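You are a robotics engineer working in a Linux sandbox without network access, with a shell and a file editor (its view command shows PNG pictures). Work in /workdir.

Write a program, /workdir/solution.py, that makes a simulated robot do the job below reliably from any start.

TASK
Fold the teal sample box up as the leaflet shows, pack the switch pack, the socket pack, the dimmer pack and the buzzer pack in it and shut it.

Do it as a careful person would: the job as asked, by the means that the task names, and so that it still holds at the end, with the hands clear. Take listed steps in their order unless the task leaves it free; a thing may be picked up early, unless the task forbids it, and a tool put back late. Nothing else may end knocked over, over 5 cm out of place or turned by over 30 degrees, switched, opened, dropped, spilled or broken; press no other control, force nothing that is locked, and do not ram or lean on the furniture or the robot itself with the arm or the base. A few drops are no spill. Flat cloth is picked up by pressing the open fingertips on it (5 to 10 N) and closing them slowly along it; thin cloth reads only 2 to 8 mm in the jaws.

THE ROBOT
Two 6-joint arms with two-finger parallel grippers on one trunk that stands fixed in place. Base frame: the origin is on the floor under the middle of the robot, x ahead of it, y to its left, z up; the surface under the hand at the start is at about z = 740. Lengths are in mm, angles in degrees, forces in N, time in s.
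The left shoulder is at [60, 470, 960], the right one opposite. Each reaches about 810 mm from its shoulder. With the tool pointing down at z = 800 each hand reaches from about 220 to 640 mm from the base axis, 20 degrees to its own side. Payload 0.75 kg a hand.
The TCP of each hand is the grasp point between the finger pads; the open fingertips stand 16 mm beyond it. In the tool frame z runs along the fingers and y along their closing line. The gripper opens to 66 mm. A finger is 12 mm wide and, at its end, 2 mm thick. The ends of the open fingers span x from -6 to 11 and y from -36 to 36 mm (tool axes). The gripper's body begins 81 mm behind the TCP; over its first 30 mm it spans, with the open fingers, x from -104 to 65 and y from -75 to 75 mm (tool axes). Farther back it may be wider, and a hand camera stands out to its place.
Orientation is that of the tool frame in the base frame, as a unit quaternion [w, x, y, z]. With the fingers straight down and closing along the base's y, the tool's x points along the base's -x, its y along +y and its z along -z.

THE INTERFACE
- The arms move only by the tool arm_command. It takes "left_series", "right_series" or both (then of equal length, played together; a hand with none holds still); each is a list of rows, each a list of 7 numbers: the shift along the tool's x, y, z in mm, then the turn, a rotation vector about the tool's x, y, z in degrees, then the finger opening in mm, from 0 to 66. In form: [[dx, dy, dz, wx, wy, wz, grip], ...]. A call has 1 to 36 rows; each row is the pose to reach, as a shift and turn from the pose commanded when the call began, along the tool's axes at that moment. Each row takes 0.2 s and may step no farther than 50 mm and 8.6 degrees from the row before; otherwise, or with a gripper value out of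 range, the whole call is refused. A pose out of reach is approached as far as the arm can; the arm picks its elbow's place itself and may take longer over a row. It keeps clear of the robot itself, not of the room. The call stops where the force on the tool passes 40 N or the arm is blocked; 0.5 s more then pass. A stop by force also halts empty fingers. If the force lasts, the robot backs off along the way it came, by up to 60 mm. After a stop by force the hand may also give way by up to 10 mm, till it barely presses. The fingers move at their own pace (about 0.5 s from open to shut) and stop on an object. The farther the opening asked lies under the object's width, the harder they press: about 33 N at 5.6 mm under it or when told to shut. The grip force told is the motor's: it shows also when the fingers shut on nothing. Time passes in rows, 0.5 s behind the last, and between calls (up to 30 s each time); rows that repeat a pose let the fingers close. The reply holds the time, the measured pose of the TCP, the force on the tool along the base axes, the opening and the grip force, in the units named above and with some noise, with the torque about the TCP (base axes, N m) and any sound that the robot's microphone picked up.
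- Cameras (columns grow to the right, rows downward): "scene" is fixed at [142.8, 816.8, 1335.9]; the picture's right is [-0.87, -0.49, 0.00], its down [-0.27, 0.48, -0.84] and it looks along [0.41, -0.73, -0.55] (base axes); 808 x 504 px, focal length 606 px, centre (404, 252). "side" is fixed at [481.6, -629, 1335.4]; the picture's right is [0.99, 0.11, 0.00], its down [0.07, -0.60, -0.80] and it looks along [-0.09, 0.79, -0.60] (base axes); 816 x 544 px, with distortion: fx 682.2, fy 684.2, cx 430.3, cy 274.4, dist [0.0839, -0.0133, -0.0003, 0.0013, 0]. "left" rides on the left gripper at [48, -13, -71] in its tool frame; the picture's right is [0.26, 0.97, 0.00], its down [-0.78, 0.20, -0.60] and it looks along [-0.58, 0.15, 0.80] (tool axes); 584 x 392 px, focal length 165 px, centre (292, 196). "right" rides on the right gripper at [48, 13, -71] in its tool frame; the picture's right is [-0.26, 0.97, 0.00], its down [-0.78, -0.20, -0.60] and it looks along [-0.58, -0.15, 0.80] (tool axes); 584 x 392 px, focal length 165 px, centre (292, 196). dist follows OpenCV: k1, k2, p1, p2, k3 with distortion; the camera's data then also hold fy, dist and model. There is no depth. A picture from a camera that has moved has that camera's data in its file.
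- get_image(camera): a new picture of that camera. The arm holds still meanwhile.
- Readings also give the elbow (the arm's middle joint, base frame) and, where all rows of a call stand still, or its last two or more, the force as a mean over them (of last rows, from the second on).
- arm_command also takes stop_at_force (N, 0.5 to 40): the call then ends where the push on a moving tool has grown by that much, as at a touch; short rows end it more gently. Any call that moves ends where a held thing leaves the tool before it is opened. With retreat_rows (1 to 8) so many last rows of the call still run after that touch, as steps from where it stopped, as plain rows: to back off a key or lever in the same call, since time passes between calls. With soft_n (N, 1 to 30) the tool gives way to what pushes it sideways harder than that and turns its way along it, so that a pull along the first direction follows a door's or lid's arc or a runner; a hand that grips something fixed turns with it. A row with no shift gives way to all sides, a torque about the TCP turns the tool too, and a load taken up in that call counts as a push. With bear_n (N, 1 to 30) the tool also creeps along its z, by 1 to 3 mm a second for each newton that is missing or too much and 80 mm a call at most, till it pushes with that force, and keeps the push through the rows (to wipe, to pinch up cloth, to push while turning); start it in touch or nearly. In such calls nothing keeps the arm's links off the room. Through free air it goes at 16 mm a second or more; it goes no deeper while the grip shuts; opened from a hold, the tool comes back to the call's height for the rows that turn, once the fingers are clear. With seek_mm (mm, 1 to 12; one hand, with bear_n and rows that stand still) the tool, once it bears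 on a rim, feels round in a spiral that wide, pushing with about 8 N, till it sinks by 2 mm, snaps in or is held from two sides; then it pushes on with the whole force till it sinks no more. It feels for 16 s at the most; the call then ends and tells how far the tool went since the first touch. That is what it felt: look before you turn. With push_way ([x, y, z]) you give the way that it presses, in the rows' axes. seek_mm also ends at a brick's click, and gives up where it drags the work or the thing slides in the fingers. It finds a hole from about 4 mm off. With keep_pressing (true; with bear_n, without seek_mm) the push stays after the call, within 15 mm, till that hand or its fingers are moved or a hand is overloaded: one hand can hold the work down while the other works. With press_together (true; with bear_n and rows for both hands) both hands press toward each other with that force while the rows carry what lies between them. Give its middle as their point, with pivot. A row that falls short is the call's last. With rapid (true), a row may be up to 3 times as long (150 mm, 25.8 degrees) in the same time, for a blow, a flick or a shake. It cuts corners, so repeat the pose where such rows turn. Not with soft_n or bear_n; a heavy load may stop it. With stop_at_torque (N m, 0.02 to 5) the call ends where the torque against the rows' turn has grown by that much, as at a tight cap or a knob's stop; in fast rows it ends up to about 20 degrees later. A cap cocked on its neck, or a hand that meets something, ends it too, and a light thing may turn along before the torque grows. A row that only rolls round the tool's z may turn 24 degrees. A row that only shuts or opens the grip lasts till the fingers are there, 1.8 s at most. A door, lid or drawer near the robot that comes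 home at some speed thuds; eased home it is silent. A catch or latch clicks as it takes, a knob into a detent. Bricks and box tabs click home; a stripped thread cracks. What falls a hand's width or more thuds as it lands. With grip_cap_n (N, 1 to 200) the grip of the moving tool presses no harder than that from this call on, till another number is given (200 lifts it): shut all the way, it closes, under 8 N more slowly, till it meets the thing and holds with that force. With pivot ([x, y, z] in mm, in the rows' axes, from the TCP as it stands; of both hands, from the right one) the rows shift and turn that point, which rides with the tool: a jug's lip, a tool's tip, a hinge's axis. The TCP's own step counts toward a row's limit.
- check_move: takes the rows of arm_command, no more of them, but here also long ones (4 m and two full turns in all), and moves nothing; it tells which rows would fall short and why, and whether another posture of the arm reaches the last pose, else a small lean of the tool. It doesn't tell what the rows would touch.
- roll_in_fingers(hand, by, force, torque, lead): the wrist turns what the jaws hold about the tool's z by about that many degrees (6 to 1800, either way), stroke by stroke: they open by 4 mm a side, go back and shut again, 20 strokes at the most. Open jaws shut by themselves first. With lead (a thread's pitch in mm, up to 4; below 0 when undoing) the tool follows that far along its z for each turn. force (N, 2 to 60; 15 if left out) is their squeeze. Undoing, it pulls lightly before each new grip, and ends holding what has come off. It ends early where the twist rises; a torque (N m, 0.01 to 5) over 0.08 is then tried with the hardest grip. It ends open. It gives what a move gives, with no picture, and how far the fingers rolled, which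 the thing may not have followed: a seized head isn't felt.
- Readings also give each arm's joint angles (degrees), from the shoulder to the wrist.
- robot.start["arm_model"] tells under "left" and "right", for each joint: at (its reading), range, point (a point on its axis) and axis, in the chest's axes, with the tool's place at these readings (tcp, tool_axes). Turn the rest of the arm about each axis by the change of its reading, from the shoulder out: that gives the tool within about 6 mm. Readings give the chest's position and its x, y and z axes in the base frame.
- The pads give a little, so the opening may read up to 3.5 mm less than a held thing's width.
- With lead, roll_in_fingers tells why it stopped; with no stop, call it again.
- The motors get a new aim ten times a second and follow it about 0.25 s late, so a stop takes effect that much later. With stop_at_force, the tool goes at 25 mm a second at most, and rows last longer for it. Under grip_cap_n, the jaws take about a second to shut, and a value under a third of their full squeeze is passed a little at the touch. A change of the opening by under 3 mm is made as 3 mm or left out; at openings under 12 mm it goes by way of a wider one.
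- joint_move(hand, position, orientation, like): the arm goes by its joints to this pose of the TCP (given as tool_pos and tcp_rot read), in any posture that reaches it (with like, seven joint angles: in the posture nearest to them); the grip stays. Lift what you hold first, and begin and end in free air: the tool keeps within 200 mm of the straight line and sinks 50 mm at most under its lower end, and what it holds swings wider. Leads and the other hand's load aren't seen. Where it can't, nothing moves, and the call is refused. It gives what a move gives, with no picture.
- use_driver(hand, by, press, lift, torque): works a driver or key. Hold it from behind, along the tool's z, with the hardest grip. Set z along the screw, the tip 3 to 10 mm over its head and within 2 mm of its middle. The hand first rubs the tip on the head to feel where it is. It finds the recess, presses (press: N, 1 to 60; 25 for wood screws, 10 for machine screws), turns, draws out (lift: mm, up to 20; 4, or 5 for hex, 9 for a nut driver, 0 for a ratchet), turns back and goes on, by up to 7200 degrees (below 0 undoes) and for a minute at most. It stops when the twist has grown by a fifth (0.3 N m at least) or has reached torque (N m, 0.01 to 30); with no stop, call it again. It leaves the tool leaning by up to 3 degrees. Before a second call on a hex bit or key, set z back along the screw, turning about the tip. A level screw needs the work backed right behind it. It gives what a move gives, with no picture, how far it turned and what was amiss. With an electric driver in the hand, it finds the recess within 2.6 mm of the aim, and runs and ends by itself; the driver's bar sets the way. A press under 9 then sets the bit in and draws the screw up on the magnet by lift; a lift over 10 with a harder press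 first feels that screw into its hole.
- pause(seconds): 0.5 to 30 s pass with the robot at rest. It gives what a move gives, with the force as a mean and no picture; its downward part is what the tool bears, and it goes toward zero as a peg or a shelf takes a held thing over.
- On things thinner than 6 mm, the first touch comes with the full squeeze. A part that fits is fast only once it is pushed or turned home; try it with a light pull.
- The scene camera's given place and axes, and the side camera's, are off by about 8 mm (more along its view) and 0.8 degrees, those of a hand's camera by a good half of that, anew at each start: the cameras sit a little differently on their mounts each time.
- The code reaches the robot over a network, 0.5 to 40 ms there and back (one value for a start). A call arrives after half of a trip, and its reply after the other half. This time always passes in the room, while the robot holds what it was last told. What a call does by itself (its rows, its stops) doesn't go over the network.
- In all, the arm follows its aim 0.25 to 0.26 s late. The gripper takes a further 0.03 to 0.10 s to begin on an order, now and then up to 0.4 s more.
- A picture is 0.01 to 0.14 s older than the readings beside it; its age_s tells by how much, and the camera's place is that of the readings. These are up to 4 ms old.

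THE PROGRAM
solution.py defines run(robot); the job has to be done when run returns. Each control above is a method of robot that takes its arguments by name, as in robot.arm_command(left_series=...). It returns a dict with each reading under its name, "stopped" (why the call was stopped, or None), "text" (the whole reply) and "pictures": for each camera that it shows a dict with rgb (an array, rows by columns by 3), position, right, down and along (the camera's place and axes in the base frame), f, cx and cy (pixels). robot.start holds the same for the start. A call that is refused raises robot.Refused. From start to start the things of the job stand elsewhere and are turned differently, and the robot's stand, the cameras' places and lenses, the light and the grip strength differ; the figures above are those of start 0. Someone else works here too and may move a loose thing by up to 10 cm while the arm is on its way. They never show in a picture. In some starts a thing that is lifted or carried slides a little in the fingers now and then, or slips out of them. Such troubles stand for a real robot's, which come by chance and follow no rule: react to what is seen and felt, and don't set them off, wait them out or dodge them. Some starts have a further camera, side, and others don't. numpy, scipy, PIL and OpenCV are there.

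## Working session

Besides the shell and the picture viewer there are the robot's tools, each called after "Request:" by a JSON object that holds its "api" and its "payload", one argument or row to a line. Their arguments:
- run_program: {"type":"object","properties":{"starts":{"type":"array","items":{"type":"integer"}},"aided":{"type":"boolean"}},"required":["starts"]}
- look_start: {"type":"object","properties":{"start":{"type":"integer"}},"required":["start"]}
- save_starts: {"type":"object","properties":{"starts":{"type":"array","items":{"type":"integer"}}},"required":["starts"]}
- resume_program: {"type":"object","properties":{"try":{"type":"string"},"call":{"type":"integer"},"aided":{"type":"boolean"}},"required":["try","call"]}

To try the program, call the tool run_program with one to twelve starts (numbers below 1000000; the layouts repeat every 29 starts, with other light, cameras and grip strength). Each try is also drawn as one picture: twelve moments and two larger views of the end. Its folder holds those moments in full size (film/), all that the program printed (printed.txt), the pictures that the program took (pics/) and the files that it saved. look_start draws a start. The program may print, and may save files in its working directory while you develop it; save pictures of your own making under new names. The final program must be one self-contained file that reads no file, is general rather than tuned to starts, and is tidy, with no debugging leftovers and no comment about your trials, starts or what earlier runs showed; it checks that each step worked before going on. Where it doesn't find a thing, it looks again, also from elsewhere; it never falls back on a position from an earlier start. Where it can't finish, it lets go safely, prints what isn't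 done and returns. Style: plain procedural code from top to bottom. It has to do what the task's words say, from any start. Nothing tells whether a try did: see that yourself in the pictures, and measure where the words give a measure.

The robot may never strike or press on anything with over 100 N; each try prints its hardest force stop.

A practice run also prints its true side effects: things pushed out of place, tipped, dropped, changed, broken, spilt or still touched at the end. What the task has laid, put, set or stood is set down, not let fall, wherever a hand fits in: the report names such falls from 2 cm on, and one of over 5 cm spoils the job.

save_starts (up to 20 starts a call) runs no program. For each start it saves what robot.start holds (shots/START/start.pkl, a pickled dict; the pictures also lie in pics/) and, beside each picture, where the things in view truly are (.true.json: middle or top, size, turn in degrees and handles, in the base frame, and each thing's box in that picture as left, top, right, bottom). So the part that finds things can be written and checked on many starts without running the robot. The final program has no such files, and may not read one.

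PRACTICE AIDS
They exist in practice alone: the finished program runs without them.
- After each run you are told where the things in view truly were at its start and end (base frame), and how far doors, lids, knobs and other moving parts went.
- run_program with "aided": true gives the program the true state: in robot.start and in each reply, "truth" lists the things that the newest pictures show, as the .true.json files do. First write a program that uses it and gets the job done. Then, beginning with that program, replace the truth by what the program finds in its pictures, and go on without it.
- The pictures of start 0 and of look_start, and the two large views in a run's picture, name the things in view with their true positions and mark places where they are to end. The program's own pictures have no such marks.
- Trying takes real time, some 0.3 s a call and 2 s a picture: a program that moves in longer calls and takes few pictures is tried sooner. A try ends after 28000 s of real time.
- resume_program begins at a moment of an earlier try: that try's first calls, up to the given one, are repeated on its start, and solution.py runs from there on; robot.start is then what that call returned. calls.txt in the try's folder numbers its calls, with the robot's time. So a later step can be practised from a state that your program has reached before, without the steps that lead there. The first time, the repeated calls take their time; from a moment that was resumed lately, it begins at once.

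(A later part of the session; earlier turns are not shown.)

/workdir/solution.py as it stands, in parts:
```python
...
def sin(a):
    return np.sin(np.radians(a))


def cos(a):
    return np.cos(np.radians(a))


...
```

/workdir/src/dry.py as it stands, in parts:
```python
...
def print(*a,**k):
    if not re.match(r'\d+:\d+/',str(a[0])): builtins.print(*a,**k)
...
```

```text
truly, at the start (base frame, mm): teal sample box middle [431.0, 108.0, 741.0], turned -23.0 degrees; switch pack middle [339.0, -170.0, 755.0], turned -98.0 degrees; teal sample box inside top [431.0, 110.0, 743.0], turned -23.0 degrees; socket pack middle [478.0, -188.0, 755.0], turned -71.0 degrees; dimmer pack middle [412.0, -114.0, 755.0], turned 178.0 degrees; buzzer pack middle [600.0, -104.0, 755.0], turned -136.0 degrees; teal sample box left side middle [330.0, 151.0, 741.0], turned to -0.0 degrees (shut 90.0, open 0.0); teal sample box left front ear middle [293.0, 63.0, 741.0], turned to -0.0 degrees (shut 90.0, open 0.0); teal sample box inner wall middle [372.0, -30.0, 741.0], turned to -0.0 degrees (shut 90.0, open 0.0); teal sample box front wall middle [394.0, 21.0, 741.0], turned to -0.0 degrees (shut 90.0, open 0.0); teal sample box left back ear middle [367.0, 237.0, 741.0], turned to 0.0 degrees (shut 90.0, open 0.0); teal sample box wall top middle [383.0, -5.0, 741.0], turned to -0.0 degrees (shut 90.0, open 0.0); teal sample box back wall middle [467.0, 195.0, 741.0], turned to -0.0 degrees (shut 90.0, open 0.0); teal sample box right front ear middle [494.0, -22.0, 741.0], turned to -0.0 degrees (shut 90.0, open 0.0); teal sample box right side middle [531.0, 66.0, 741.0], turned to -0.0 degrees (shut 90.0, open 0.0); teal sample box left lid wing middle [413.0, 318.0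, 741.0], turned to 0.0 degrees (shut 90.0, open 0.0)
truly, at the end (base frame, mm): teal sample box middle [436.0, 145.0, 741.0], turned 13.0 degrees; switch pack middle [462.0, 185.0, 758.0], turned 12.0 degrees; teal sample box inside top [436.0, 146.0, 743.0], turned 13.0 degrees; socket pack middle [403.0, 120.0, 758.0], turned 12.0 degrees; dimmer pack middle [393.0, 171.0, 758.0], turned -167.0 degrees; buzzer pack middle [472.0, 138.0, 758.0], turned -169.0 degrees; teal sample box left back ear middle [367.0, 196.0, 767.0], turned to 89.6 degrees (shut 90.0, open 0.0); teal sample box back wall middle [421.0, 212.0, 767.0], turned to 90.0 degrees (shut 90.0, open 0.0); teal sample box right back ear middle [476.0, 222.0, 767.0], turned to 89.6 degrees (shut 90.0, open 0.0); teal sample box lid middle [435.0, 150.0, 789.0], turned to 92.5 degrees (shut 90.0, open 0.0); teal sample box left lid wing middle [360.0, 130.0, 770.0], turned to 95.0 degrees (shut 90.0, open 0.0); teal sample box left side middle [354.0, 126.0, 767.0], turned to 89.4 degrees (shut 90.0, open 0.0); teal sample box right lid wing middle [511.0, 165.0, 770.0], turned to 97.1 degrees (shut 90.0, open 0.0); teal sample box right side middle [518.0, 164.0, 767.0], turned to 89.4 degrees (shut 90.0, open 0.0); teal sample box wall top middle [451.0, 80.0, 792.0], turned to 88.9 degrees (shut 90.0, open 0.0); teal sample box left front ear middle [397.0, 68.0, 767.0], turned to 89.6 degrees (shut 90.0, open 0.0)
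truly, parts that move: teal sample box left side turns from 90 (shut) to 0 (open) degrees: -0 at the start, -0 to 140.8 on the way, 89.4 at the end; teal sample box left front ear turns from 90 (shut) to 0 (open) degrees: -0 at the start, -12.6 to 154.9 on the way, 89.6 at the end; teal sample box inner wall turns from 90 (shut) to 0 (open) degrees: -0 at the start, -0 to 125 on the way, 90.3 at the end; teal sample box front wall turns from 90 (shut) to 0 (open) degrees: -0 at the start, -7.9 to 90.6 on the way, 89.4 at the end; teal sample box left back ear turns from 90 (shut) to 0 (open) degrees: 0 at the start, -12.5 to 157.1 on the way, 89.6 at the end; teal sample box wall top turns from 90 (shut) to 0 (open) degrees: -0 at the start, -0.2 to 89.6 on the way, 88.9 at the end; teal sample box back wall turns from 90 (shut) to 0 (open) degrees: -0 at the start, -1 to 90.6 on the way, 90 at the end; teal sample box right front ear turns from 90 (shut) to 0 (open) degrees: -0 at the start, -14.8 to 154.2 on the way, 89.6 at the end

start 1111: the program ran to its end; ended at 1245 s after 798 calls; force stops 2, the hardest at 40 N; side effects: none; picture: runs/076_start1111/film.png
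truly, at the start (base frame, mm): teal sample box middle [494.0, 318.0, 741.0], turned 178.0 degrees; switch pack middle [457.0, -36.0, 755.0], turned -46.0 degrees; teal sample box inside top [494.0, 316.0, 743.0], turned 178.0 degrees; socket pack middle [640.0, -75.0, 755.0], turned 27.0 degrees; dimmer pack middle [367.0, -108.0, 755.0], turned -159.0 degrees; buzzer pack middle [349.0, -202.0, 755.0], turned -120.0 degrees; teal sample box right back ear middle [381.0, 229.0, 741.0], turned to 0.0 degrees (shut 90.0, open 0.0); teal sample box right lid wing middle [388.0, 136.0, 741.0], turned to 0.0 degrees (shut 90.0, open 0.0); teal sample box lid flap middle [483.0, 50.0, 741.0], turned to 0.0 degrees (shut 90.0, open 0.0); teal sample box right side middle [385.0, 322.0, 741.0], turned to -0.0 degrees (shut 90.0, open 0.0); teal sample box back wall middle [490.0, 224.0, 741.0], turned to -0.0 degrees (shut 90.0, open 0.0); teal sample box lid middle [487.0, 135.0, 741.0], turned to -0.0 degrees (shut 90.0, open 0.0); teal sample box right front ear middle [389.0, 417.0, 741.0], turned to -0.0 degrees (shut 90.0, open 0.0); teal sample box left lid wing middle [585.0, 128.0, 741.0], turned to 0.0 degrees (shut 90.0, open 0.0); teal sample box left back ear middle [599.0, 220.0, 741.0], turned to 0.0 degrees (shut 90.0, open 0.0); teal sample box front wall middle [498.0, 412.0, 741.0], turned to -0.0 degrees (shut 90.0, open 0.0)
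truly, at the end (base frame, mm): teal sample box middle [438.0, 169.0, 741.0], turned 12.0 degrees; switch pack middle [465.0, 211.0, 758.0], turned 12.0 degrees; teal sample box inside top [438.0, 171.0, 743.0], turned 12.0 degrees; socket pack middle [404.0, 147.0, 758.0], turned 14.0 degrees; dimmer pack middle [476.0, 156.0, 758.0], turned -168.0 degrees; buzzer pack middle [396.0, 199.0, 758.0], turned 12.0 degrees; teal sample box left back ear middle [369.0, 222.0, 767.0], turned to 89.6 degrees (shut 90.0, open 0.0); teal sample box back wall middle [424.0, 237.0, 767.0], turned to 89.9 degrees (shut 90.0, open 0.0); teal sample box left lid wing middle [362.0, 155.0, 771.0], turned to 94.5 degrees (shut 90.0, open 0.0); teal sample box lid middle [437.0, 174.0, 790.0], turned to 91.2 degrees (shut 90.0, open 0.0); teal sample box left side middle [356.0, 151.0, 767.0], turned to 89.3 degrees (shut 90.0, open 0.0); teal sample box right back ear middle [479.0, 246.0, 767.0], turned to 89.6 degrees (shut 90.0, open 0.0); teal sample box right lid wing middle [513.0, 188.0, 772.0], turned to 96.9 degrees (shut 90.0, open 0.0); teal sample box wall top middle [452.0, 105.0, 792.0], turned to 88.3 degrees (shut 90.0, open 0.0); teal sample box left front ear middle [399.0, 93.0, 767.0], turned to 89.6 degrees (shut 90.0, open 0.0); teal sample box right side middle [521.0, 187.0, 767.0], turned to 89.3 degrees (shut 90.0, open 0.0)
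truly, parts that move: teal sample box right back ear turns from 90 (shut) to 0 (open) degrees: 0 at the start, -12.7 to 157.3 on the way, 89.6 at the end; teal sample box right lid wing turns from 90 (shut) to 0 (open) degrees: 0 at the start, 0 to 172 on the way, 96.9 at the end; teal sample box lid flap turns from 90 (shut) to 0 (open) degrees: 0 at the start, 0 to 119.4 on the way, 88.9 at the end; teal sample box right side turns from 90 (shut) to 0 (open) degrees: -0 at the start, -0 to 140.5 on the way, 89.3 at the end; teal sample box back wall turns from 90 (shut) to 0 (open) degrees: -0 at the start, -1.2 to 90.6 on the way, 89.9 at the end; teal sample box lid turns from 90 (shut) to 0 (open) degrees: -0 at the start, -0.4 to 91.2 on the way, 91.2 at the end; teal sample box right front ear turns from 90 (shut) to 0 (open) degrees: -0 at the start, -12.8 to 156.1 on the way, 89.6 at the end; teal sample box left lid wing turns from 90 (shut) to 0 (open) degrees: 0 at the start, 0 to 170.9 on the way, 94.5 at the end

start 1112: the program ran to its end; ended at 1251 s after 796 calls; force stops 3, the hardest at 40 N; side effects: none; picture: runs/076_start1112/film.png
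truly, at the start (base frame, mm): teal sample box middle [442.0, 204.0, 741.0], turned 2.0 degrees; switch pack middle [366.0, -226.0, 755.0], turned -60.0 degrees; teal sample box inside top [442.0, 205.0, 743.0], turned 2.0 degrees; socket pack middle [544.0, -164.0, 755.0], turned -43.0 degrees; dimmer pack middle [375.0, -101.0, 755.0], turned 14.0 degrees; buzzer pack middle [626.0, -233.0, 755.0], turned 63.0 degrees; teal sample box left front ear middle [336.0, 106.0, 741.0], turned to -0.0 degrees (shut 90.0, open 0.0); teal sample box left side middle [333.0, 201.0, 741.0], turned to -0.0 degrees (shut 90.0, open 0.0); teal sample box front wall middle [445.0, 109.0, 741.0], turned to -0.0 degrees (shut 90.0, open 0.0); teal sample box wall top middle [446.0, 81.0, 741.0], turned to -0.0 degrees (shut 90.0, open 0.0); teal sample box inner wall middle [446.0, 53.0, 741.0], turned to -0.0 degrees (shut 90.0, open 0.0); teal sample box left back ear middle [331.0, 294.0, 741.0], turned to 0.0 degrees (shut 90.0, open 0.0); teal sample box back wall middle [440.0, 298.0, 741.0], turned to -0.0 degrees (shut 90.0, open 0.0); teal sample box right front ear middle [554.0, 112.0, 741.0], turned to -0.0 degrees (shut 90.0, open 0.0); teal sample box left lid wing middle [339.0, 387.0, 741.0], turned to 0.0 degrees (shut 90.0, open 0.0); teal sample box right side middle [552.0, 206.0, 741.0], turned to -0.0 degrees (shut 90.0, open 0.0)
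truly, at the end (base frame, mm): teal sample box middle [402.0, 111.0, 741.0], turned -4.0 degrees; switch pack middle [362.0, 92.0, 758.0], turned -2.0 degrees; teal sample box inside top [402.0, 113.0, 743.0], turned -4.0 degrees; socket pack middle [368.0, 146.0, 758.0], turned -4.0 degrees; dimmer pack middle [432.0, 92.0, 758.0], turned -4.0 degrees; buzzer pack middle [438.0, 144.0, 758.0], turned 175.0 degrees; teal sample box left back ear middle [350.0, 181.0, 767.0], turned to 89.6 degrees (shut 90.0, open 0.0); teal sample box back wall middle [407.0, 180.0, 767.0], turned to 90.0 degrees (shut 90.0, open 0.0); teal sample box left lid wing middle [324.0, 119.0, 772.0], turned to 94.5 degrees (shut 90.0, open 0.0); teal sample box left side middle [318.0, 117.0, 767.0], turned to 89.3 degrees (shut 90.0, open 0.0); teal sample box lid middle [402.0, 116.0, 790.0], turned to 91.1 degrees (shut 90.0, open 0.0); teal sample box right back ear middle [463.0, 173.0, 767.0], turned to 89.6 degrees (shut 90.0, open 0.0); teal sample box right lid wing middle [479.0, 108.0, 772.0], turned to 96.4 degrees (shut 90.0, open 0.0); teal sample box wall top middle [397.0, 45.0, 792.0], turned to 88.6 degrees (shut 90.0, open 0.0); teal sample box left front ear middle [342.0, 49.0, 767.0], turned to 89.6 degrees (shut 90.0, open 0.0); teal sample box right side middle [486.0, 105.0, 767.0], turned to 89.3 degrees (shut 90.0, open 0.0)
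truly, parts that move: teal sample box left front ear turns from 90 (shut) to 0 (open) degrees: -0 at the start, -12.2 to 150.8 on the way, 89.6 at the end; teal sample box left side turns from 90 (shut) to 0 (open) degrees: -0 at the start, -0 to 140.3 on the way, 89.3 at the end; teal sample box front wall turns from 90 (shut) to 0 (open) degrees: -0 at the start, -15.3 to 91.1 on the way, 89.4 at the end; teal sample box wall top turns from 90 (shut) to 0 (open) degrees: -0 at the start, -0.2 to 90 on the way, 88.6 at the end; teal sample box inner wall turns from 90 (shut) to 0 (open) degrees: -0 at the start, -0 to 122.1 on the way, 90.6 at the end; teal sample box left back ear turns from 90 (shut) to 0 (open) degrees: 0 at the start, -12.2 to 154.9 on the way, 89.6 at the end; teal sample box back wall turns from 90 (shut) to 0 (open) degrees: -0 at the start, -1.1 to 90.6 on the way, 90 at the end; teal sample box right front ear turns from 90 (shut) to 0 (open) degrees: -0 at the start, -14.4 to 156.1 on the way, 89.6 at the end

start 1113: the program ran to its end; ended at 1274 s after 864 calls; force stops 2, the hardest at 41 N; side effects: none; picture: runs/076_start1113/film.png
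truly, at the start (base frame, mm): teal sample box middle [396.0, 187.0, 741.0], turned -44.0 degrees; switch pack middle [486.0, -136.0, 755.0], turned 11.0 degrees; teal sample box inside top [397.0, 188.0, 743.0], turned -44.0 degrees; socket pack middle [633.0, -119.0, 755.0], turned -146.0 degrees; dimmer pack middle [498.0, -38.0, 755.0], turned 129.0 degrees; buzzer pack middle [382.0, -122.0, 755.0], turned 162.0 degrees; teal sample box front wall middle [331.0, 119.0, 741.0], turned to -0.0 degrees (shut 90.0, open 0.0); teal sample box left side middle [317.0, 262.0, 741.0], turned to -0.0 degrees (shut 90.0, open 0.0); teal sample box wall top middle [311.0, 98.0, 741.0], turned to -0.0 degrees (shut 90.0, open 0.0); teal sample box back wall middle [461.0, 255.0, 741.0], turned to -0.0 degrees (shut 90.0, open 0.0); teal sample box right side middle [475.0, 111.0, 741.0], turned to -0.0 degrees (shut 90.0, open 0.0); teal sample box left front ear middle [251.0, 193.0, 741.0], turned to -0.0 degrees (shut 90.0, open 0.0); teal sample box inner wall middle [292.0, 78.0, 741.0], turned to -0.0 degrees (shut 90.0, open 0.0); teal sample box right front ear middle [409.0, 43.0, 741.0], turned to -0.0 degrees (shut 90.0, open 0.0); teal sample box left back ear middle [382.0, 330.0, 741.0], turned to 0.0 degrees (shut 90.0, open 0.0); teal sample box right back ear middle [539.0, 179.0, 741.0], turned to 0.0 degrees (shut 90.0, open 0.0)
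truly, at the end (base frame, mm): teal sample box middle [342.0, 39.0, 741.0], turned -16.0 degrees; switch pack middle [370.0, 9.0, 758.0], turned -18.0 degrees; teal sample box inside top [343.0, 41.0, 743.0], turned -16.0 degrees; socket pack middle [301.0, 31.0, 758.0], turned 164.0 degrees; dimmer pack middle [316.0, 81.0, 758.0], turned 161.0 degrees; buzzer pack middle [383.0, 60.0, 758.0], turned 164.0 degrees; teal sample box left back ear middle [307.0, 118.0, 767.0], turned to 89.6 degrees (shut 90.0, open 0.0); teal sample box back wall middle [362.0, 106.0, 767.0], turned to 90.0 degrees (shut 90.0, open 0.0); teal sample box left lid wing middle [267.0, 64.0, 770.0], turned to 89.1 degrees (shut 90.0, open 0.0); teal sample box right back ear middle [415.0, 87.0, 767.0], turned to 89.6 degrees (shut 90.0, open 0.0); teal sample box left side middle [262.0, 63.0, 767.0], turned to 89.4 degrees (shut 90.0, open 0.0); teal sample box lid middle [344.0, 44.0, 789.0], turned to 92.4 degrees (shut 90.0, open 0.0); teal sample box wall top middle [324.0, -24.0, 792.0], turned to 89.9 degrees (shut 90.0, open 0.0); teal sample box right front ear middle [377.0, -39.0, 767.0], turned to 89.6 degrees (shut 90.0, open 0.0); teal sample box front wall middle [323.0, -27.0, 767.0], turned to 89.4 degrees (shut 90.0, open 0.0); teal sample box inner wall middle [325.0, -21.0, 767.0], turned to 89.3 degrees (shut 90.0, open 0.0)
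truly, parts that move: teal sample box front wall turns from 90 (shut) to 0 (open) degrees: -0 at the start, -11.5 to 94.1 on the way, 89.4 at the end; teal sample box left side turns from 90 (shut) to 0 (open) degrees: -0 at the start, -0 to 140 on the way, 89.4 at the end; teal sample box wall top turns from 90 (shut) to 0 (open) degrees: -0 at the start, -0.1 to 90.7 on the way, 89.9 at the end; teal sample box back wall turns from 90 (shut) to 0 (open) degrees: -0 at the start, -1.8 to 90.5 on the way, 90 at the end; teal sample box right side turns from 90 (shut) to 0 (open) degrees: -0 at the start, -0 to 142.4 on the way, 89.4 at the end; teal sample box left front ear turns from 90 (shut) to 0 (open) degrees: -0 at the start, -10.3 to 153.7 on the way, 89.6 at the end; teal sample box inner wall turns from 90 (shut) to 0 (open) degrees: -0 at the start, -0 to 120.6 on the way, 89.3 at the end; teal sample box right front ear turns from 90 (shut) to 0 (open) degrees: -0 at the start, -11.7 to 150.8 on the way, 89.6 at the end
```

```bash
cd /workdir; cmp solution.py tmp/final_075.py && echo same; for d in runs/076_*; do echo "$d printed: [$(cat $d/printed.txt)]"; done; ls runs/076_start1102 runs/076_start1102/film; head -5 runs/076_start1102/calls.txt | cut -c1-250
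python3 - <<'E'
import numpy as np
R={1102:((403,117,-3),[(362,98),(369,150),(440,149),(433,95)]),
1103:((440,148,14),[(465,190),(409,124),(398,172),(478,140)]),
1104:((378,104,-11),[(333,94),(406,77),(419,132),(350,145)]),
1105:((390,-23,15),[(356,-55),(344,-4),(424,-31),(413,21)]),
1106:((322,71,-18),[(354,37),(372,92),(282,64),(300,114)]),
1107:((384,109,0),[(348,87),(422,146),(416,92),(347,143)]),
1108:((430,176,16),[(400,152),(385,200),(454,220),(469,169)]),
1109:((438,152,13),[(408,132),(394,178),(476,144),(461,198)]),
1110:((436,145,13),[(462,185),(403,120),(393,171),(472,138)]),
1111:((438,169,12),[(465,211),(404,147),(476,156),(396,199)]),
1112:((402,111,-4),[(362,92),(368,146),(432,92),(438,144)]),
1113:((342,39,-16),[(370,9),(301,31),(316,81),(383,60)])}
for k,((x,y,a),P) in R.items():
    c,s=np.cos(np.radians(a)),np.sin(np.radians(a))
    print(k,[(round(c*(p-x)+s*(q-y)),round(-s*(p-x)+c*(q-y))) for p,q in P])
E
```

```text
same
runs/076_start1102 printed: []
runs/076_start1103 printed: []
runs/076_start1104 printed: []
runs/076_start1105 printed: []
runs/076_start1106 printed: []
runs/076_start1107 printed: []
runs/076_start1108 printed: []
runs/076_start1109 printed: []
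runs/076_start1110 printed: []
runs/076_start1111 printed: []
runs/076_start1112 printed: []
runs/076_start1113 printed: []
runs/076_start1102:
calls.txt
film
film.png
pics
printed.txt
solution.py

runs/076_start1102/film:
00_0s.png
01_57s.png
02_97s.png
03_139s.png
04_200s.png
05_277s.png
06_434s.png
07_605s.png
08_788s.png
09_924s.png
10_1082s.png
11_1245s.png
1 19.1 s arm_command
2 21.6 s arm_command
3 21.6 s get_image
4 26.9 s arm_command
5 26.9 s get_image
1102 [(-40, -21), (-36, 31), (35, 34), (31, -20)]
1103 [(34, 35), (-36, -16), (-35, 33), (35, -17)]
1104 [(-42, -18), (33, -21), (35, 35), (-35, 35)]
1105 [(-41, -22), (-40, 30), (31, -17), (34, 37)]
1106 [(41, -22), (41, 35), (-36, -19), (-34, 34)]
1107 [(-36, -22), (38, 37), (32, -17), (-37, 34)]
1108 [(-35, -15), (-37, 35), (35, 36), (36, -17)]
1109 [(-34, -13), (-37, 35), (35, -16), (33, 40)]
1110 [(34, 33), (-38, -17), (-36, 35), (34, -15)]
1111 [(35, 35), (-38, -14), (34, -21), (-35, 38)]
1112 [(-39, -22), (-36, 33), (31, -17), (34, 35)]
1113 [(35, -21), (-37, -19), (-37, 33), (34, 31)]
```

View /workdir/runs/076_start1104/film.png

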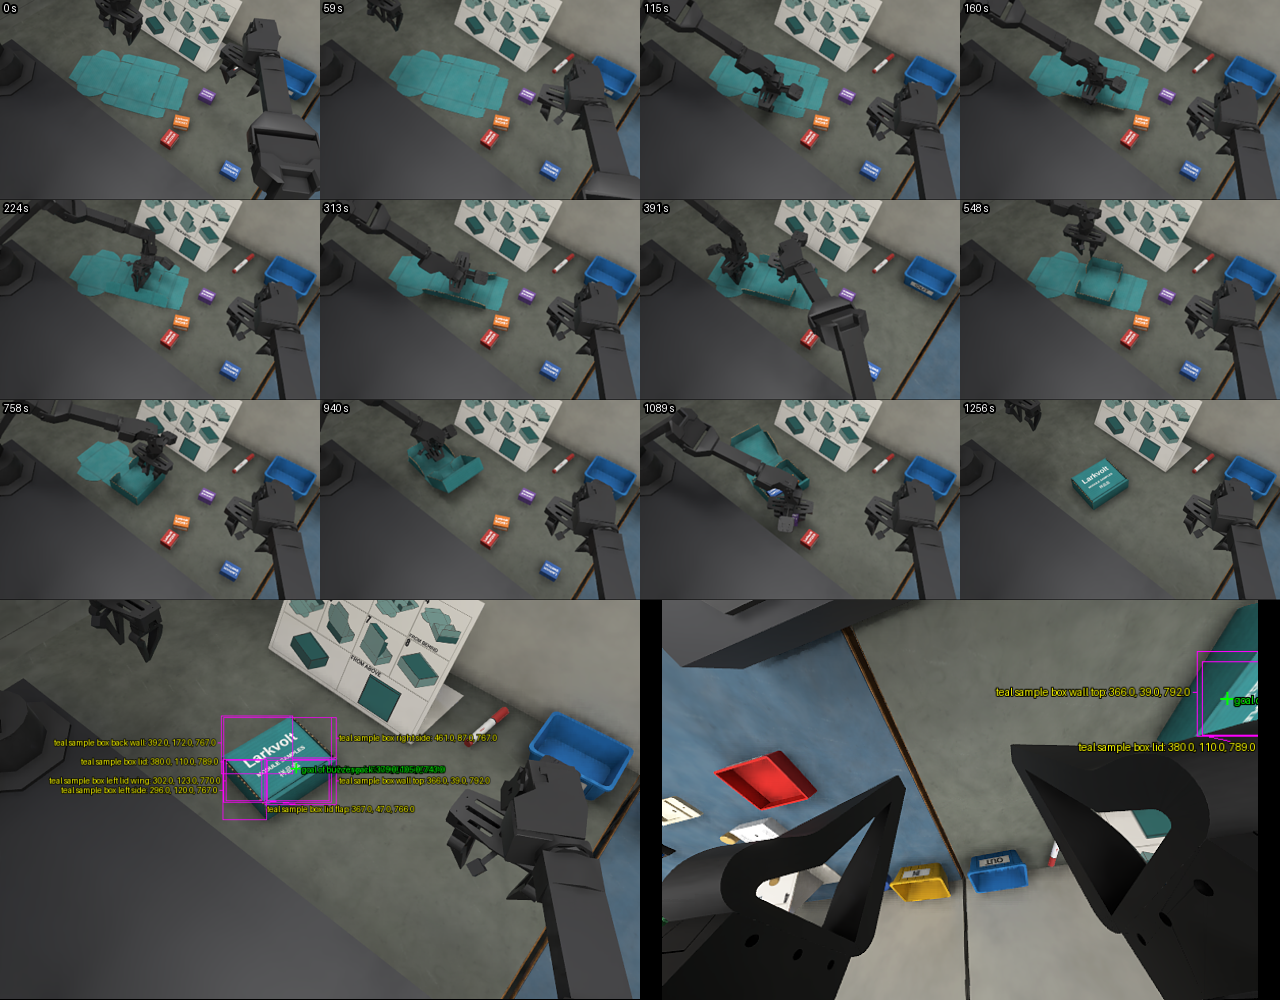

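```bash
cd /workdir; python3 - <<'E'
import glob,cv2,numpy as np
T=[]
for d in sorted(glob.glob('runs/076_*')):
    f=sorted(glob.glob(d+'/film/*.png'))[-1]
    im=cv2.imread(f);h=cv2.cvtColor(im,cv2.COLOR_BGR2HSV)
    m=((h[...,0]>75)&(h[...,0]<100)&(h[...,1]>90)&(h[...,2]>40)).astype(np.uint8)
    n,l,st,c=cv2.connectedComponentsWithStats(m);k=1+st[1:,4].argmax();x,y=c[k].astype(int)
    p=cv2.copyMakeBorder(im,200,200,200,200,cv2.BORDER_CONSTANT)[y+200-90:y+200+90,x+200-120:x+200+120]
    p=cv2.resize(p,(400,300),interpolation=cv2.INTER_CUBIC);cv2.putText(p,d[-4:],(5,20),0,.7,(255,255,255),2);T.append(p)
cv2.imwrite('tmp/end076.png',np.vstack([np.hstack(T[i:i+4]) for i in (0,4,8)]))
E
for d in runs/076_*; do echo $d $(grep -ci "left the tool\|thud\|slip" $d/calls.txt) $(awk '{print $4}' $d/calls.txt | sort | uniq -c | tr '\n' ' '); done; awk 'NF>4' runs/076_start1105/calls.txt | head -5
```

```text
runs/076_start1102 0 711 arm_command 97 get_image
runs/076_start1103 0 694 arm_command 101 get_image
runs/076_start1104 0 692 arm_command 101 get_image
runs/076_start1105 0 774 arm_command 107 get_image
runs/076_start1106 0 607 arm_command 91 get_image
runs/076_start1107 0 655 arm_command 95 get_image
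runs/076_start1108 0 669 arm_command 92 get_image
runs/076_start1109 0 649 arm_command 97 get_image
runs/076_start1110 0 663 arm_command 98 get_image
runs/076_start1111 0 699 arm_command 99 get_image
runs/076_start1112 0 695 arm_command 101 get_image
runs/076_start1113 0 764 arm_command 100 get_image
```

View /workdir/tmp/end076.png

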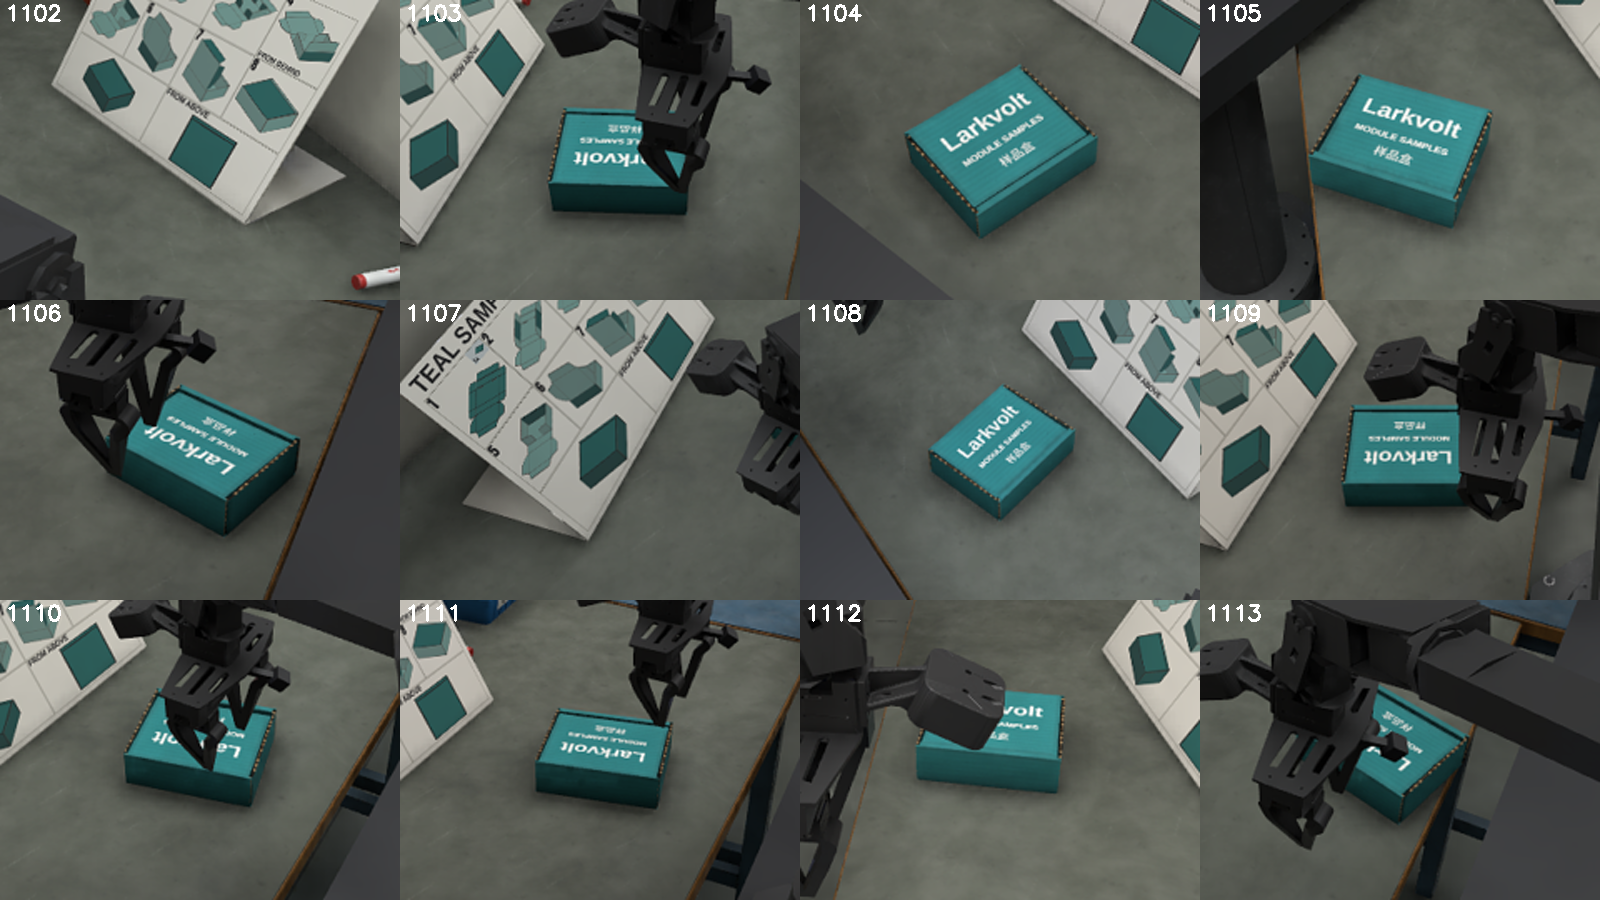

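```bash
cd /workdir; python3 - <<'E'
import cv2,numpy as np
cv2.imwrite('tmp/end076b.png',np.vstack([cv2.imread(f'runs/076_start{s}/film.png')[600:] for s in (1102,1107)]))
E
```

```text
(no output)
```

View /workdir/tmp/end076b.png

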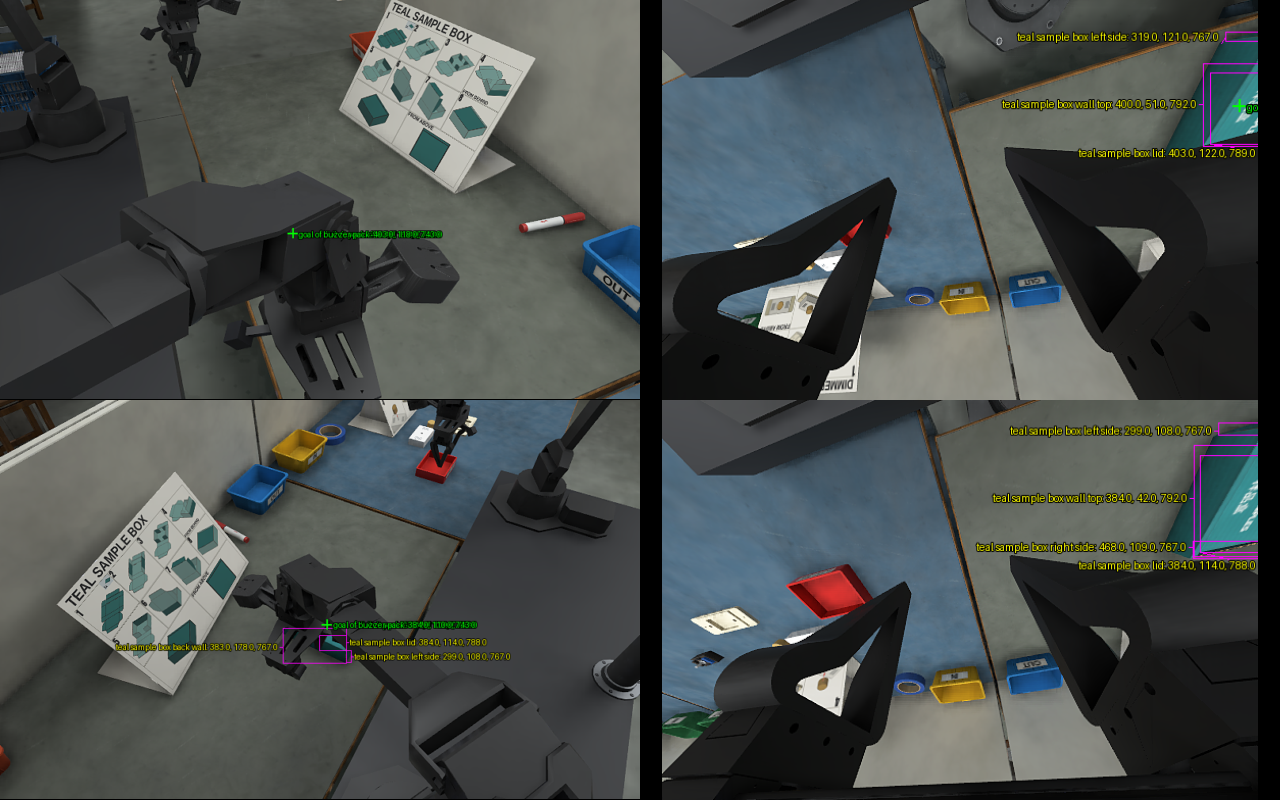

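Request:
{"api": "run_program", "payload": {
  "starts": [1114,1115,1116,1117,1118,1119,1120,1121,1122,1123,1124,1125]
}}

```text
start 1114: the program ran to its end; ended at 1250 s after 783 calls; force stops 2, the hardest at 42 N; side effects: none; picture: runs/077_start1114/film.png
truly, at the start (base frame, mm): teal sample box middle [342.0, 135.0, 741.0], turned 2.0 degrees; switch pack middle [289.0, -103.0, 755.0], turned 126.0 degrees; teal sample box inside top [342.0, 137.0, 743.0], turned 2.0 degrees; socket pack middle [395.0, -298.0, 755.0], turned 74.0 degrees; dimmer pack middle [409.0, -164.0, 755.0], turned -136.0 degrees; buzzer pack middle [501.0, -19.0, 755.0], turned 100.0 degrees; teal sample box inner wall middle [348.0, -15.0, 741.0], turned to -0.0 degrees (shut 90.0, open 0.0); teal sample box wall top middle [347.0, 13.0, 741.0], turned to -0.0 degrees (shut 90.0, open 0.0); teal sample box front wall middle [346.0, 41.0, 741.0], turned to -0.0 degrees (shut 90.0, open 0.0); teal sample box left side middle [233.0, 131.0, 741.0], turned to -0.0 degrees (shut 90.0, open 0.0); teal sample box right side middle [451.0, 139.0, 741.0], turned to -0.0 degrees (shut 90.0, open 0.0); teal sample box back wall middle [338.0, 229.0, 741.0], turned to -0.0 degrees (shut 90.0, open 0.0); teal sample box left front ear middle [237.0, 36.0, 741.0], turned to -0.0 degrees (shut 90.0, open 0.0); teal sample box right front ear middle [455.0, 44.0, 741.0], turned to -0.0 degrees (shut 90.0, open 0.0); teal sample box left back ear middle [229.0, 225.0, 741.0], turned to 0.0 degrees (shut 90.0, open 0.0); teal sample box right back ear middle [447.0, 233.0, 741.0], turned to 0.0 degrees (shut 90.0, open 0.0)
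truly, at the end (base frame, mm): teal sample box middle [390.0, 131.0, 741.0], turned 2.0 degrees; switch pack middle [353.0, 111.0, 758.0], turned 2.0 degrees; teal sample box inside top [390.0, 133.0, 743.0], turned 2.0 degrees; socket pack middle [424.0, 165.0, 758.0], turned -178.0 degrees; dimmer pack middle [355.0, 164.0, 758.0], turned -178.0 degrees; buzzer pack middle [422.0, 115.0, 758.0], turned -178.0 degrees; teal sample box left back ear middle [332.0, 195.0, 767.0], turned to 89.6 degrees (shut 90.0, open 0.0); teal sample box back wall middle [388.0, 200.0, 767.0], turned to 89.9 degrees (shut 90.0, open 0.0); teal sample box right back ear middle [445.0, 199.0, 767.0], turned to 89.6 degrees (shut 90.0, open 0.0); teal sample box lid middle [390.0, 136.0, 789.0], turned to 92.6 degrees (shut 90.0, open 0.0); teal sample box left lid wing middle [313.0, 132.0, 770.0], turned to 96.1 degrees (shut 90.0, open 0.0); teal sample box left side middle [306.0, 129.0, 767.0], turned to 89.5 degrees (shut 90.0, open 0.0); teal sample box right lid wing middle [468.0, 136.0, 770.0], turned to 96.0 degrees (shut 90.0, open 0.0); teal sample box right side middle [475.0, 134.0, 767.0], turned to 89.5 degrees (shut 90.0, open 0.0); teal sample box wall top middle [392.0, 65.0, 792.0], turned to 88.2 degrees (shut 90.0, open 0.0); teal sample box left front ear middle [337.0, 64.0, 767.0], turned to 89.6 degrees (shut 90.0, open 0.0)
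truly, parts that move: teal sample box inner wall turns from 90 (shut) to 0 (open) degrees: -0 at the start, -0 to 126.1 on the way, 91 at the end; teal sample box wall top turns from 90 (shut) to 0 (open) degrees: -0 at the start, -0.2 to 89.5 on the way, 88.2 at the end; teal sample box front wall turns from 90 (shut) to 0 (open) degrees: -0 at the start, -7.6 to 90.8 on the way, 89.4 at the end; teal sample box left side turns from 90 (shut) to 0 (open) degrees: -0 at the start, -0 to 141 on the way, 89.5 at the end; teal sample box right side turns from 90 (shut) to 0 (open) degrees: -0 at the start, -0 to 142.3 on the way, 89.5 at the end; teal sample box back wall turns from 90 (shut) to 0 (open) degrees: -0 at the start, -1.4 to 90.6 on the way, 89.9 at the end; teal sample box left front ear turns from 90 (shut) to 0 (open) degrees: -0 at the start, -13.8 to 151.5 on the way, 89.6 at the end; teal sample box right front ear turns from 90 (shut) to 0 (open) degrees: -0 at the start, -16.4 to 156.2 on the way, 89.6 at the end

start 1115: the program ran to its end; ended at 1320 s after 878 calls; force stops 3, the hardest at 40 N; side effects: none; picture: runs/077_start1115/film.png
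truly, at the start (base frame, mm): teal sample box middle [321.0, 156.0, 741.0], turned 18.0 degrees; switch pack middle [470.0, -73.0, 755.0], turned 93.0 degrees; teal sample box inside top [320.0, 158.0, 743.0], turned 18.0 degrees; socket pack middle [594.0, 129.0, 755.0], turned 79.0 degrees; dimmer pack middle [521.0, 12.0, 755.0], turned -125.0 degrees; buzzer pack middle [675.0, -152.0, 755.0], turned -156.0 degrees; teal sample box inner wall middle [368.0, 13.0, 741.0], turned to 0.0 degrees (shut 90.0, open 0.0); teal sample box wall top middle [359.0, 40.0, 741.0], turned to -0.0 degrees (shut 90.0, open 0.0); teal sample box front wall middle [350.0, 67.0, 741.0], turned to -0.0 degrees (shut 90.0, open 0.0); teal sample box back wall middle [291.0, 246.0, 741.0], turned to -0.0 degrees (shut 90.0, open 0.0); teal sample box left front ear middle [247.0, 32.0, 741.0], turned to -0.0 degrees (shut 90.0, open 0.0); teal sample box left side middle [217.0, 122.0, 741.0], turned to -0.0 degrees (shut 90.0, open 0.0); teal sample box right side middle [424.0, 191.0, 741.0], turned to -0.0 degrees (shut 90.0, open 0.0); teal sample box left back ear middle [188.0, 211.0, 741.0], turned to 0.0 degrees (shut 90.0, open 0.0); teal sample box right front ear middle [454.0, 101.0, 741.0], turned to -0.0 degrees (shut 90.0, open 0.0); teal sample box right back ear middle [395.0, 280.0, 741.0], turned to 0.0 degrees (shut 90.0, open 0.0)
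truly, at the end (base frame, mm): teal sample box middle [434.0, 171.0, 741.0], turned 20.0 degrees; switch pack middle [452.0, 214.0, 758.0], turned -162.0 degrees; teal sample box inside top [433.0, 173.0, 743.0], turned 20.0 degrees; socket pack middle [405.0, 144.0, 758.0], turned 21.0 degrees; dimmer pack middle [387.0, 192.0, 758.0], turned 19.0 degrees; buzzer pack middle [468.0, 168.0, 758.0], turned -160.0 degrees; teal sample box left back ear middle [358.0, 214.0, 767.0], turned to 89.6 degrees (shut 90.0, open 0.0); teal sample box back wall middle [410.0, 236.0, 767.0], turned to 89.8 degrees (shut 90.0, open 0.0); teal sample box right back ear middle [464.0, 252.0, 767.0], turned to 89.6 degrees (shut 90.0, open 0.0); teal sample box lid middle [432.0, 176.0, 789.0], turned to 92.2 degrees (shut 90.0, open 0.0); teal sample box left lid wing middle [359.0, 147.0, 771.0], turned to 92.7 degrees (shut 90.0, open 0.0); teal sample box left side middle [354.0, 142.0, 767.0], turned to 89.4 degrees (shut 90.0, open 0.0); teal sample box right lid wing middle [505.0, 200.0, 771.0], turned to 96.9 degrees (shut 90.0, open 0.0); leaflet middle [580.0, 446.0, 873.0], turned -69.0 degrees; teal sample box right side middle [513.0, 200.0, 767.0], turned to 89.4 degrees (shut 90.0, open 0.0); teal sample box wall top middle [456.0, 109.0, 792.0], turned to 88.3 degrees (shut 90.0, open 0.0)
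truly, parts that move: teal sample box inner wall turns from 90 (shut) to 0 (open) degrees: 0 at the start, 0 to 133.4 on the way, 90.9 at the end; teal sample box wall top turns from 90 (shut) to 0 (open) degrees: -0 at the start, -1.4 to 89.3 on the way, 88.3 at the end; teal sample box front wall turns from 90 (shut) to 0 (open) degrees: -0 at the start, -9.7 to 90.6 on the way, 89.4 at the end; teal sample box back wall turns from 90 (shut) to 0 (open) degrees: -0 at the start, -1.1 to 90.6 on the way, 89.8 at the end; teal sample box left front ear turns from 90 (shut) to 0 (open) degrees: -0 at the start, -14.4 to 152.7 on the way, 89.6 at the end; teal sample box left side turns from 90 (shut) to 0 (open) degrees: -0 at the start, -0 to 141.2 on the way, 89.4 at the end; teal sample box right side turns from 90 (shut) to 0 (open) degrees: -0 at the start, -0 to 142.4 on the way, 89.4 at the end; teal sample box left back ear turns from 90 (shut) to 0 (open) degrees: 0 at the start, -14.3 to 158.7 on the way, 89.6 at the end

start 1116: the program ran to its end; ended at 1211 s after 778 calls; force stops 4, the hardest at 48 N; side effects: none; picture: runs/077_start1116/film.png
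truly, at the start (base frame, mm): teal sample box middle [475.0, 219.0, 741.0], turned 1.0 degrees; switch pack middle [396.0, -142.0, 755.0], turned -14.0 degrees; teal sample box inside top [475.0, 221.0, 743.0], turned 1.0 degrees; socket pack middle [388.0, -230.0, 755.0], turned 83.0 degrees; dimmer pack middle [571.0, -99.0, 755.0], turned -76.0 degrees; buzzer pack middle [565.0, -21.0, 755.0], turned -24.0 degrees; teal sample box left front ear middle [367.0, 123.0, 741.0], turned to -0.0 degrees (shut 90.0, open 0.0); teal sample box left side middle [366.0, 218.0, 741.0], turned to -0.0 degrees (shut 90.0, open 0.0); teal sample box wall top middle [476.0, 97.0, 741.0], turned to -0.0 degrees (shut 90.0, open 0.0); teal sample box front wall middle [476.0, 125.0, 741.0], turned to -0.0 degrees (shut 90.0, open 0.0); teal sample box inner wall middle [477.0, 69.0, 741.0], turned to -0.0 degrees (shut 90.0, open 0.0); teal sample box left back ear middle [365.0, 312.0, 741.0], turned to 0.0 degrees (shut 90.0, open 0.0); teal sample box right front ear middle [585.0, 126.0, 741.0], turned to -0.0 degrees (shut 90.0, open 0.0); teal sample box back wall middle [474.0, 314.0, 741.0], turned to -0.0 degrees (shut 90.0, open 0.0); teal sample box right side middle [584.0, 221.0, 741.0], turned to -0.0 degrees (shut 90.0, open 0.0); teal sample box left lid wing middle [375.0, 404.0, 741.0], turned to 0.0 degrees (shut 90.0, open 0.0)
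truly, at the end (base frame, mm): teal sample box middle [435.0, 174.0, 741.0], turned 17.0 degrees; switch pack middle [405.0, 149.0, 758.0], turned 19.0 degrees; teal sample box inside top [434.0, 176.0, 743.0], turned 17.0 degrees; socket pack middle [457.0, 217.0, 758.0], turned -162.0 degrees; buzzer pack middle [474.0, 168.0, 758.0], turned 17.0 degrees; teal sample box left back ear middle [361.0, 220.0, 767.0], turned to 89.6 degrees (shut 90.0, open 0.0); teal sample box back wall middle [414.0, 240.0, 767.0], turned to 89.6 degrees (shut 90.0, open 0.0); teal sample box lid middle [433.0, 179.0, 788.0], turned to 93.3 degrees (shut 90.0, open 0.0); teal sample box right back ear middle [469.0, 254.0, 767.0], turned to 89.6 degrees (shut 90.0, open 0.0); teal sample box left lid wing middle [359.0, 154.0, 769.0], turned to 95.0 degrees (shut 90.0, open 0.0); teal sample box left side middle [354.0, 149.0, 767.0], turned to 89.6 degrees (shut 90.0, open 0.0); teal sample box right lid wing middle [507.0, 200.0, 769.0], turned to 97.4 degrees (shut 90.0, open 0.0); teal sample box wall top middle [454.0, 111.0, 792.0], turned to 88.5 degrees (shut 90.0, open 0.0); teal sample box right side middle [515.0, 199.0, 767.0], turned to 89.6 degrees (shut 90.0, open 0.0); teal sample box left front ear middle [402.0, 95.0, 767.0], turned to 89.6 degrees (shut 90.0, open 0.0); teal sample box lid flap middle [452.0, 118.0, 764.0], turned to 86.7 degrees (shut 90.0, open 0.0)
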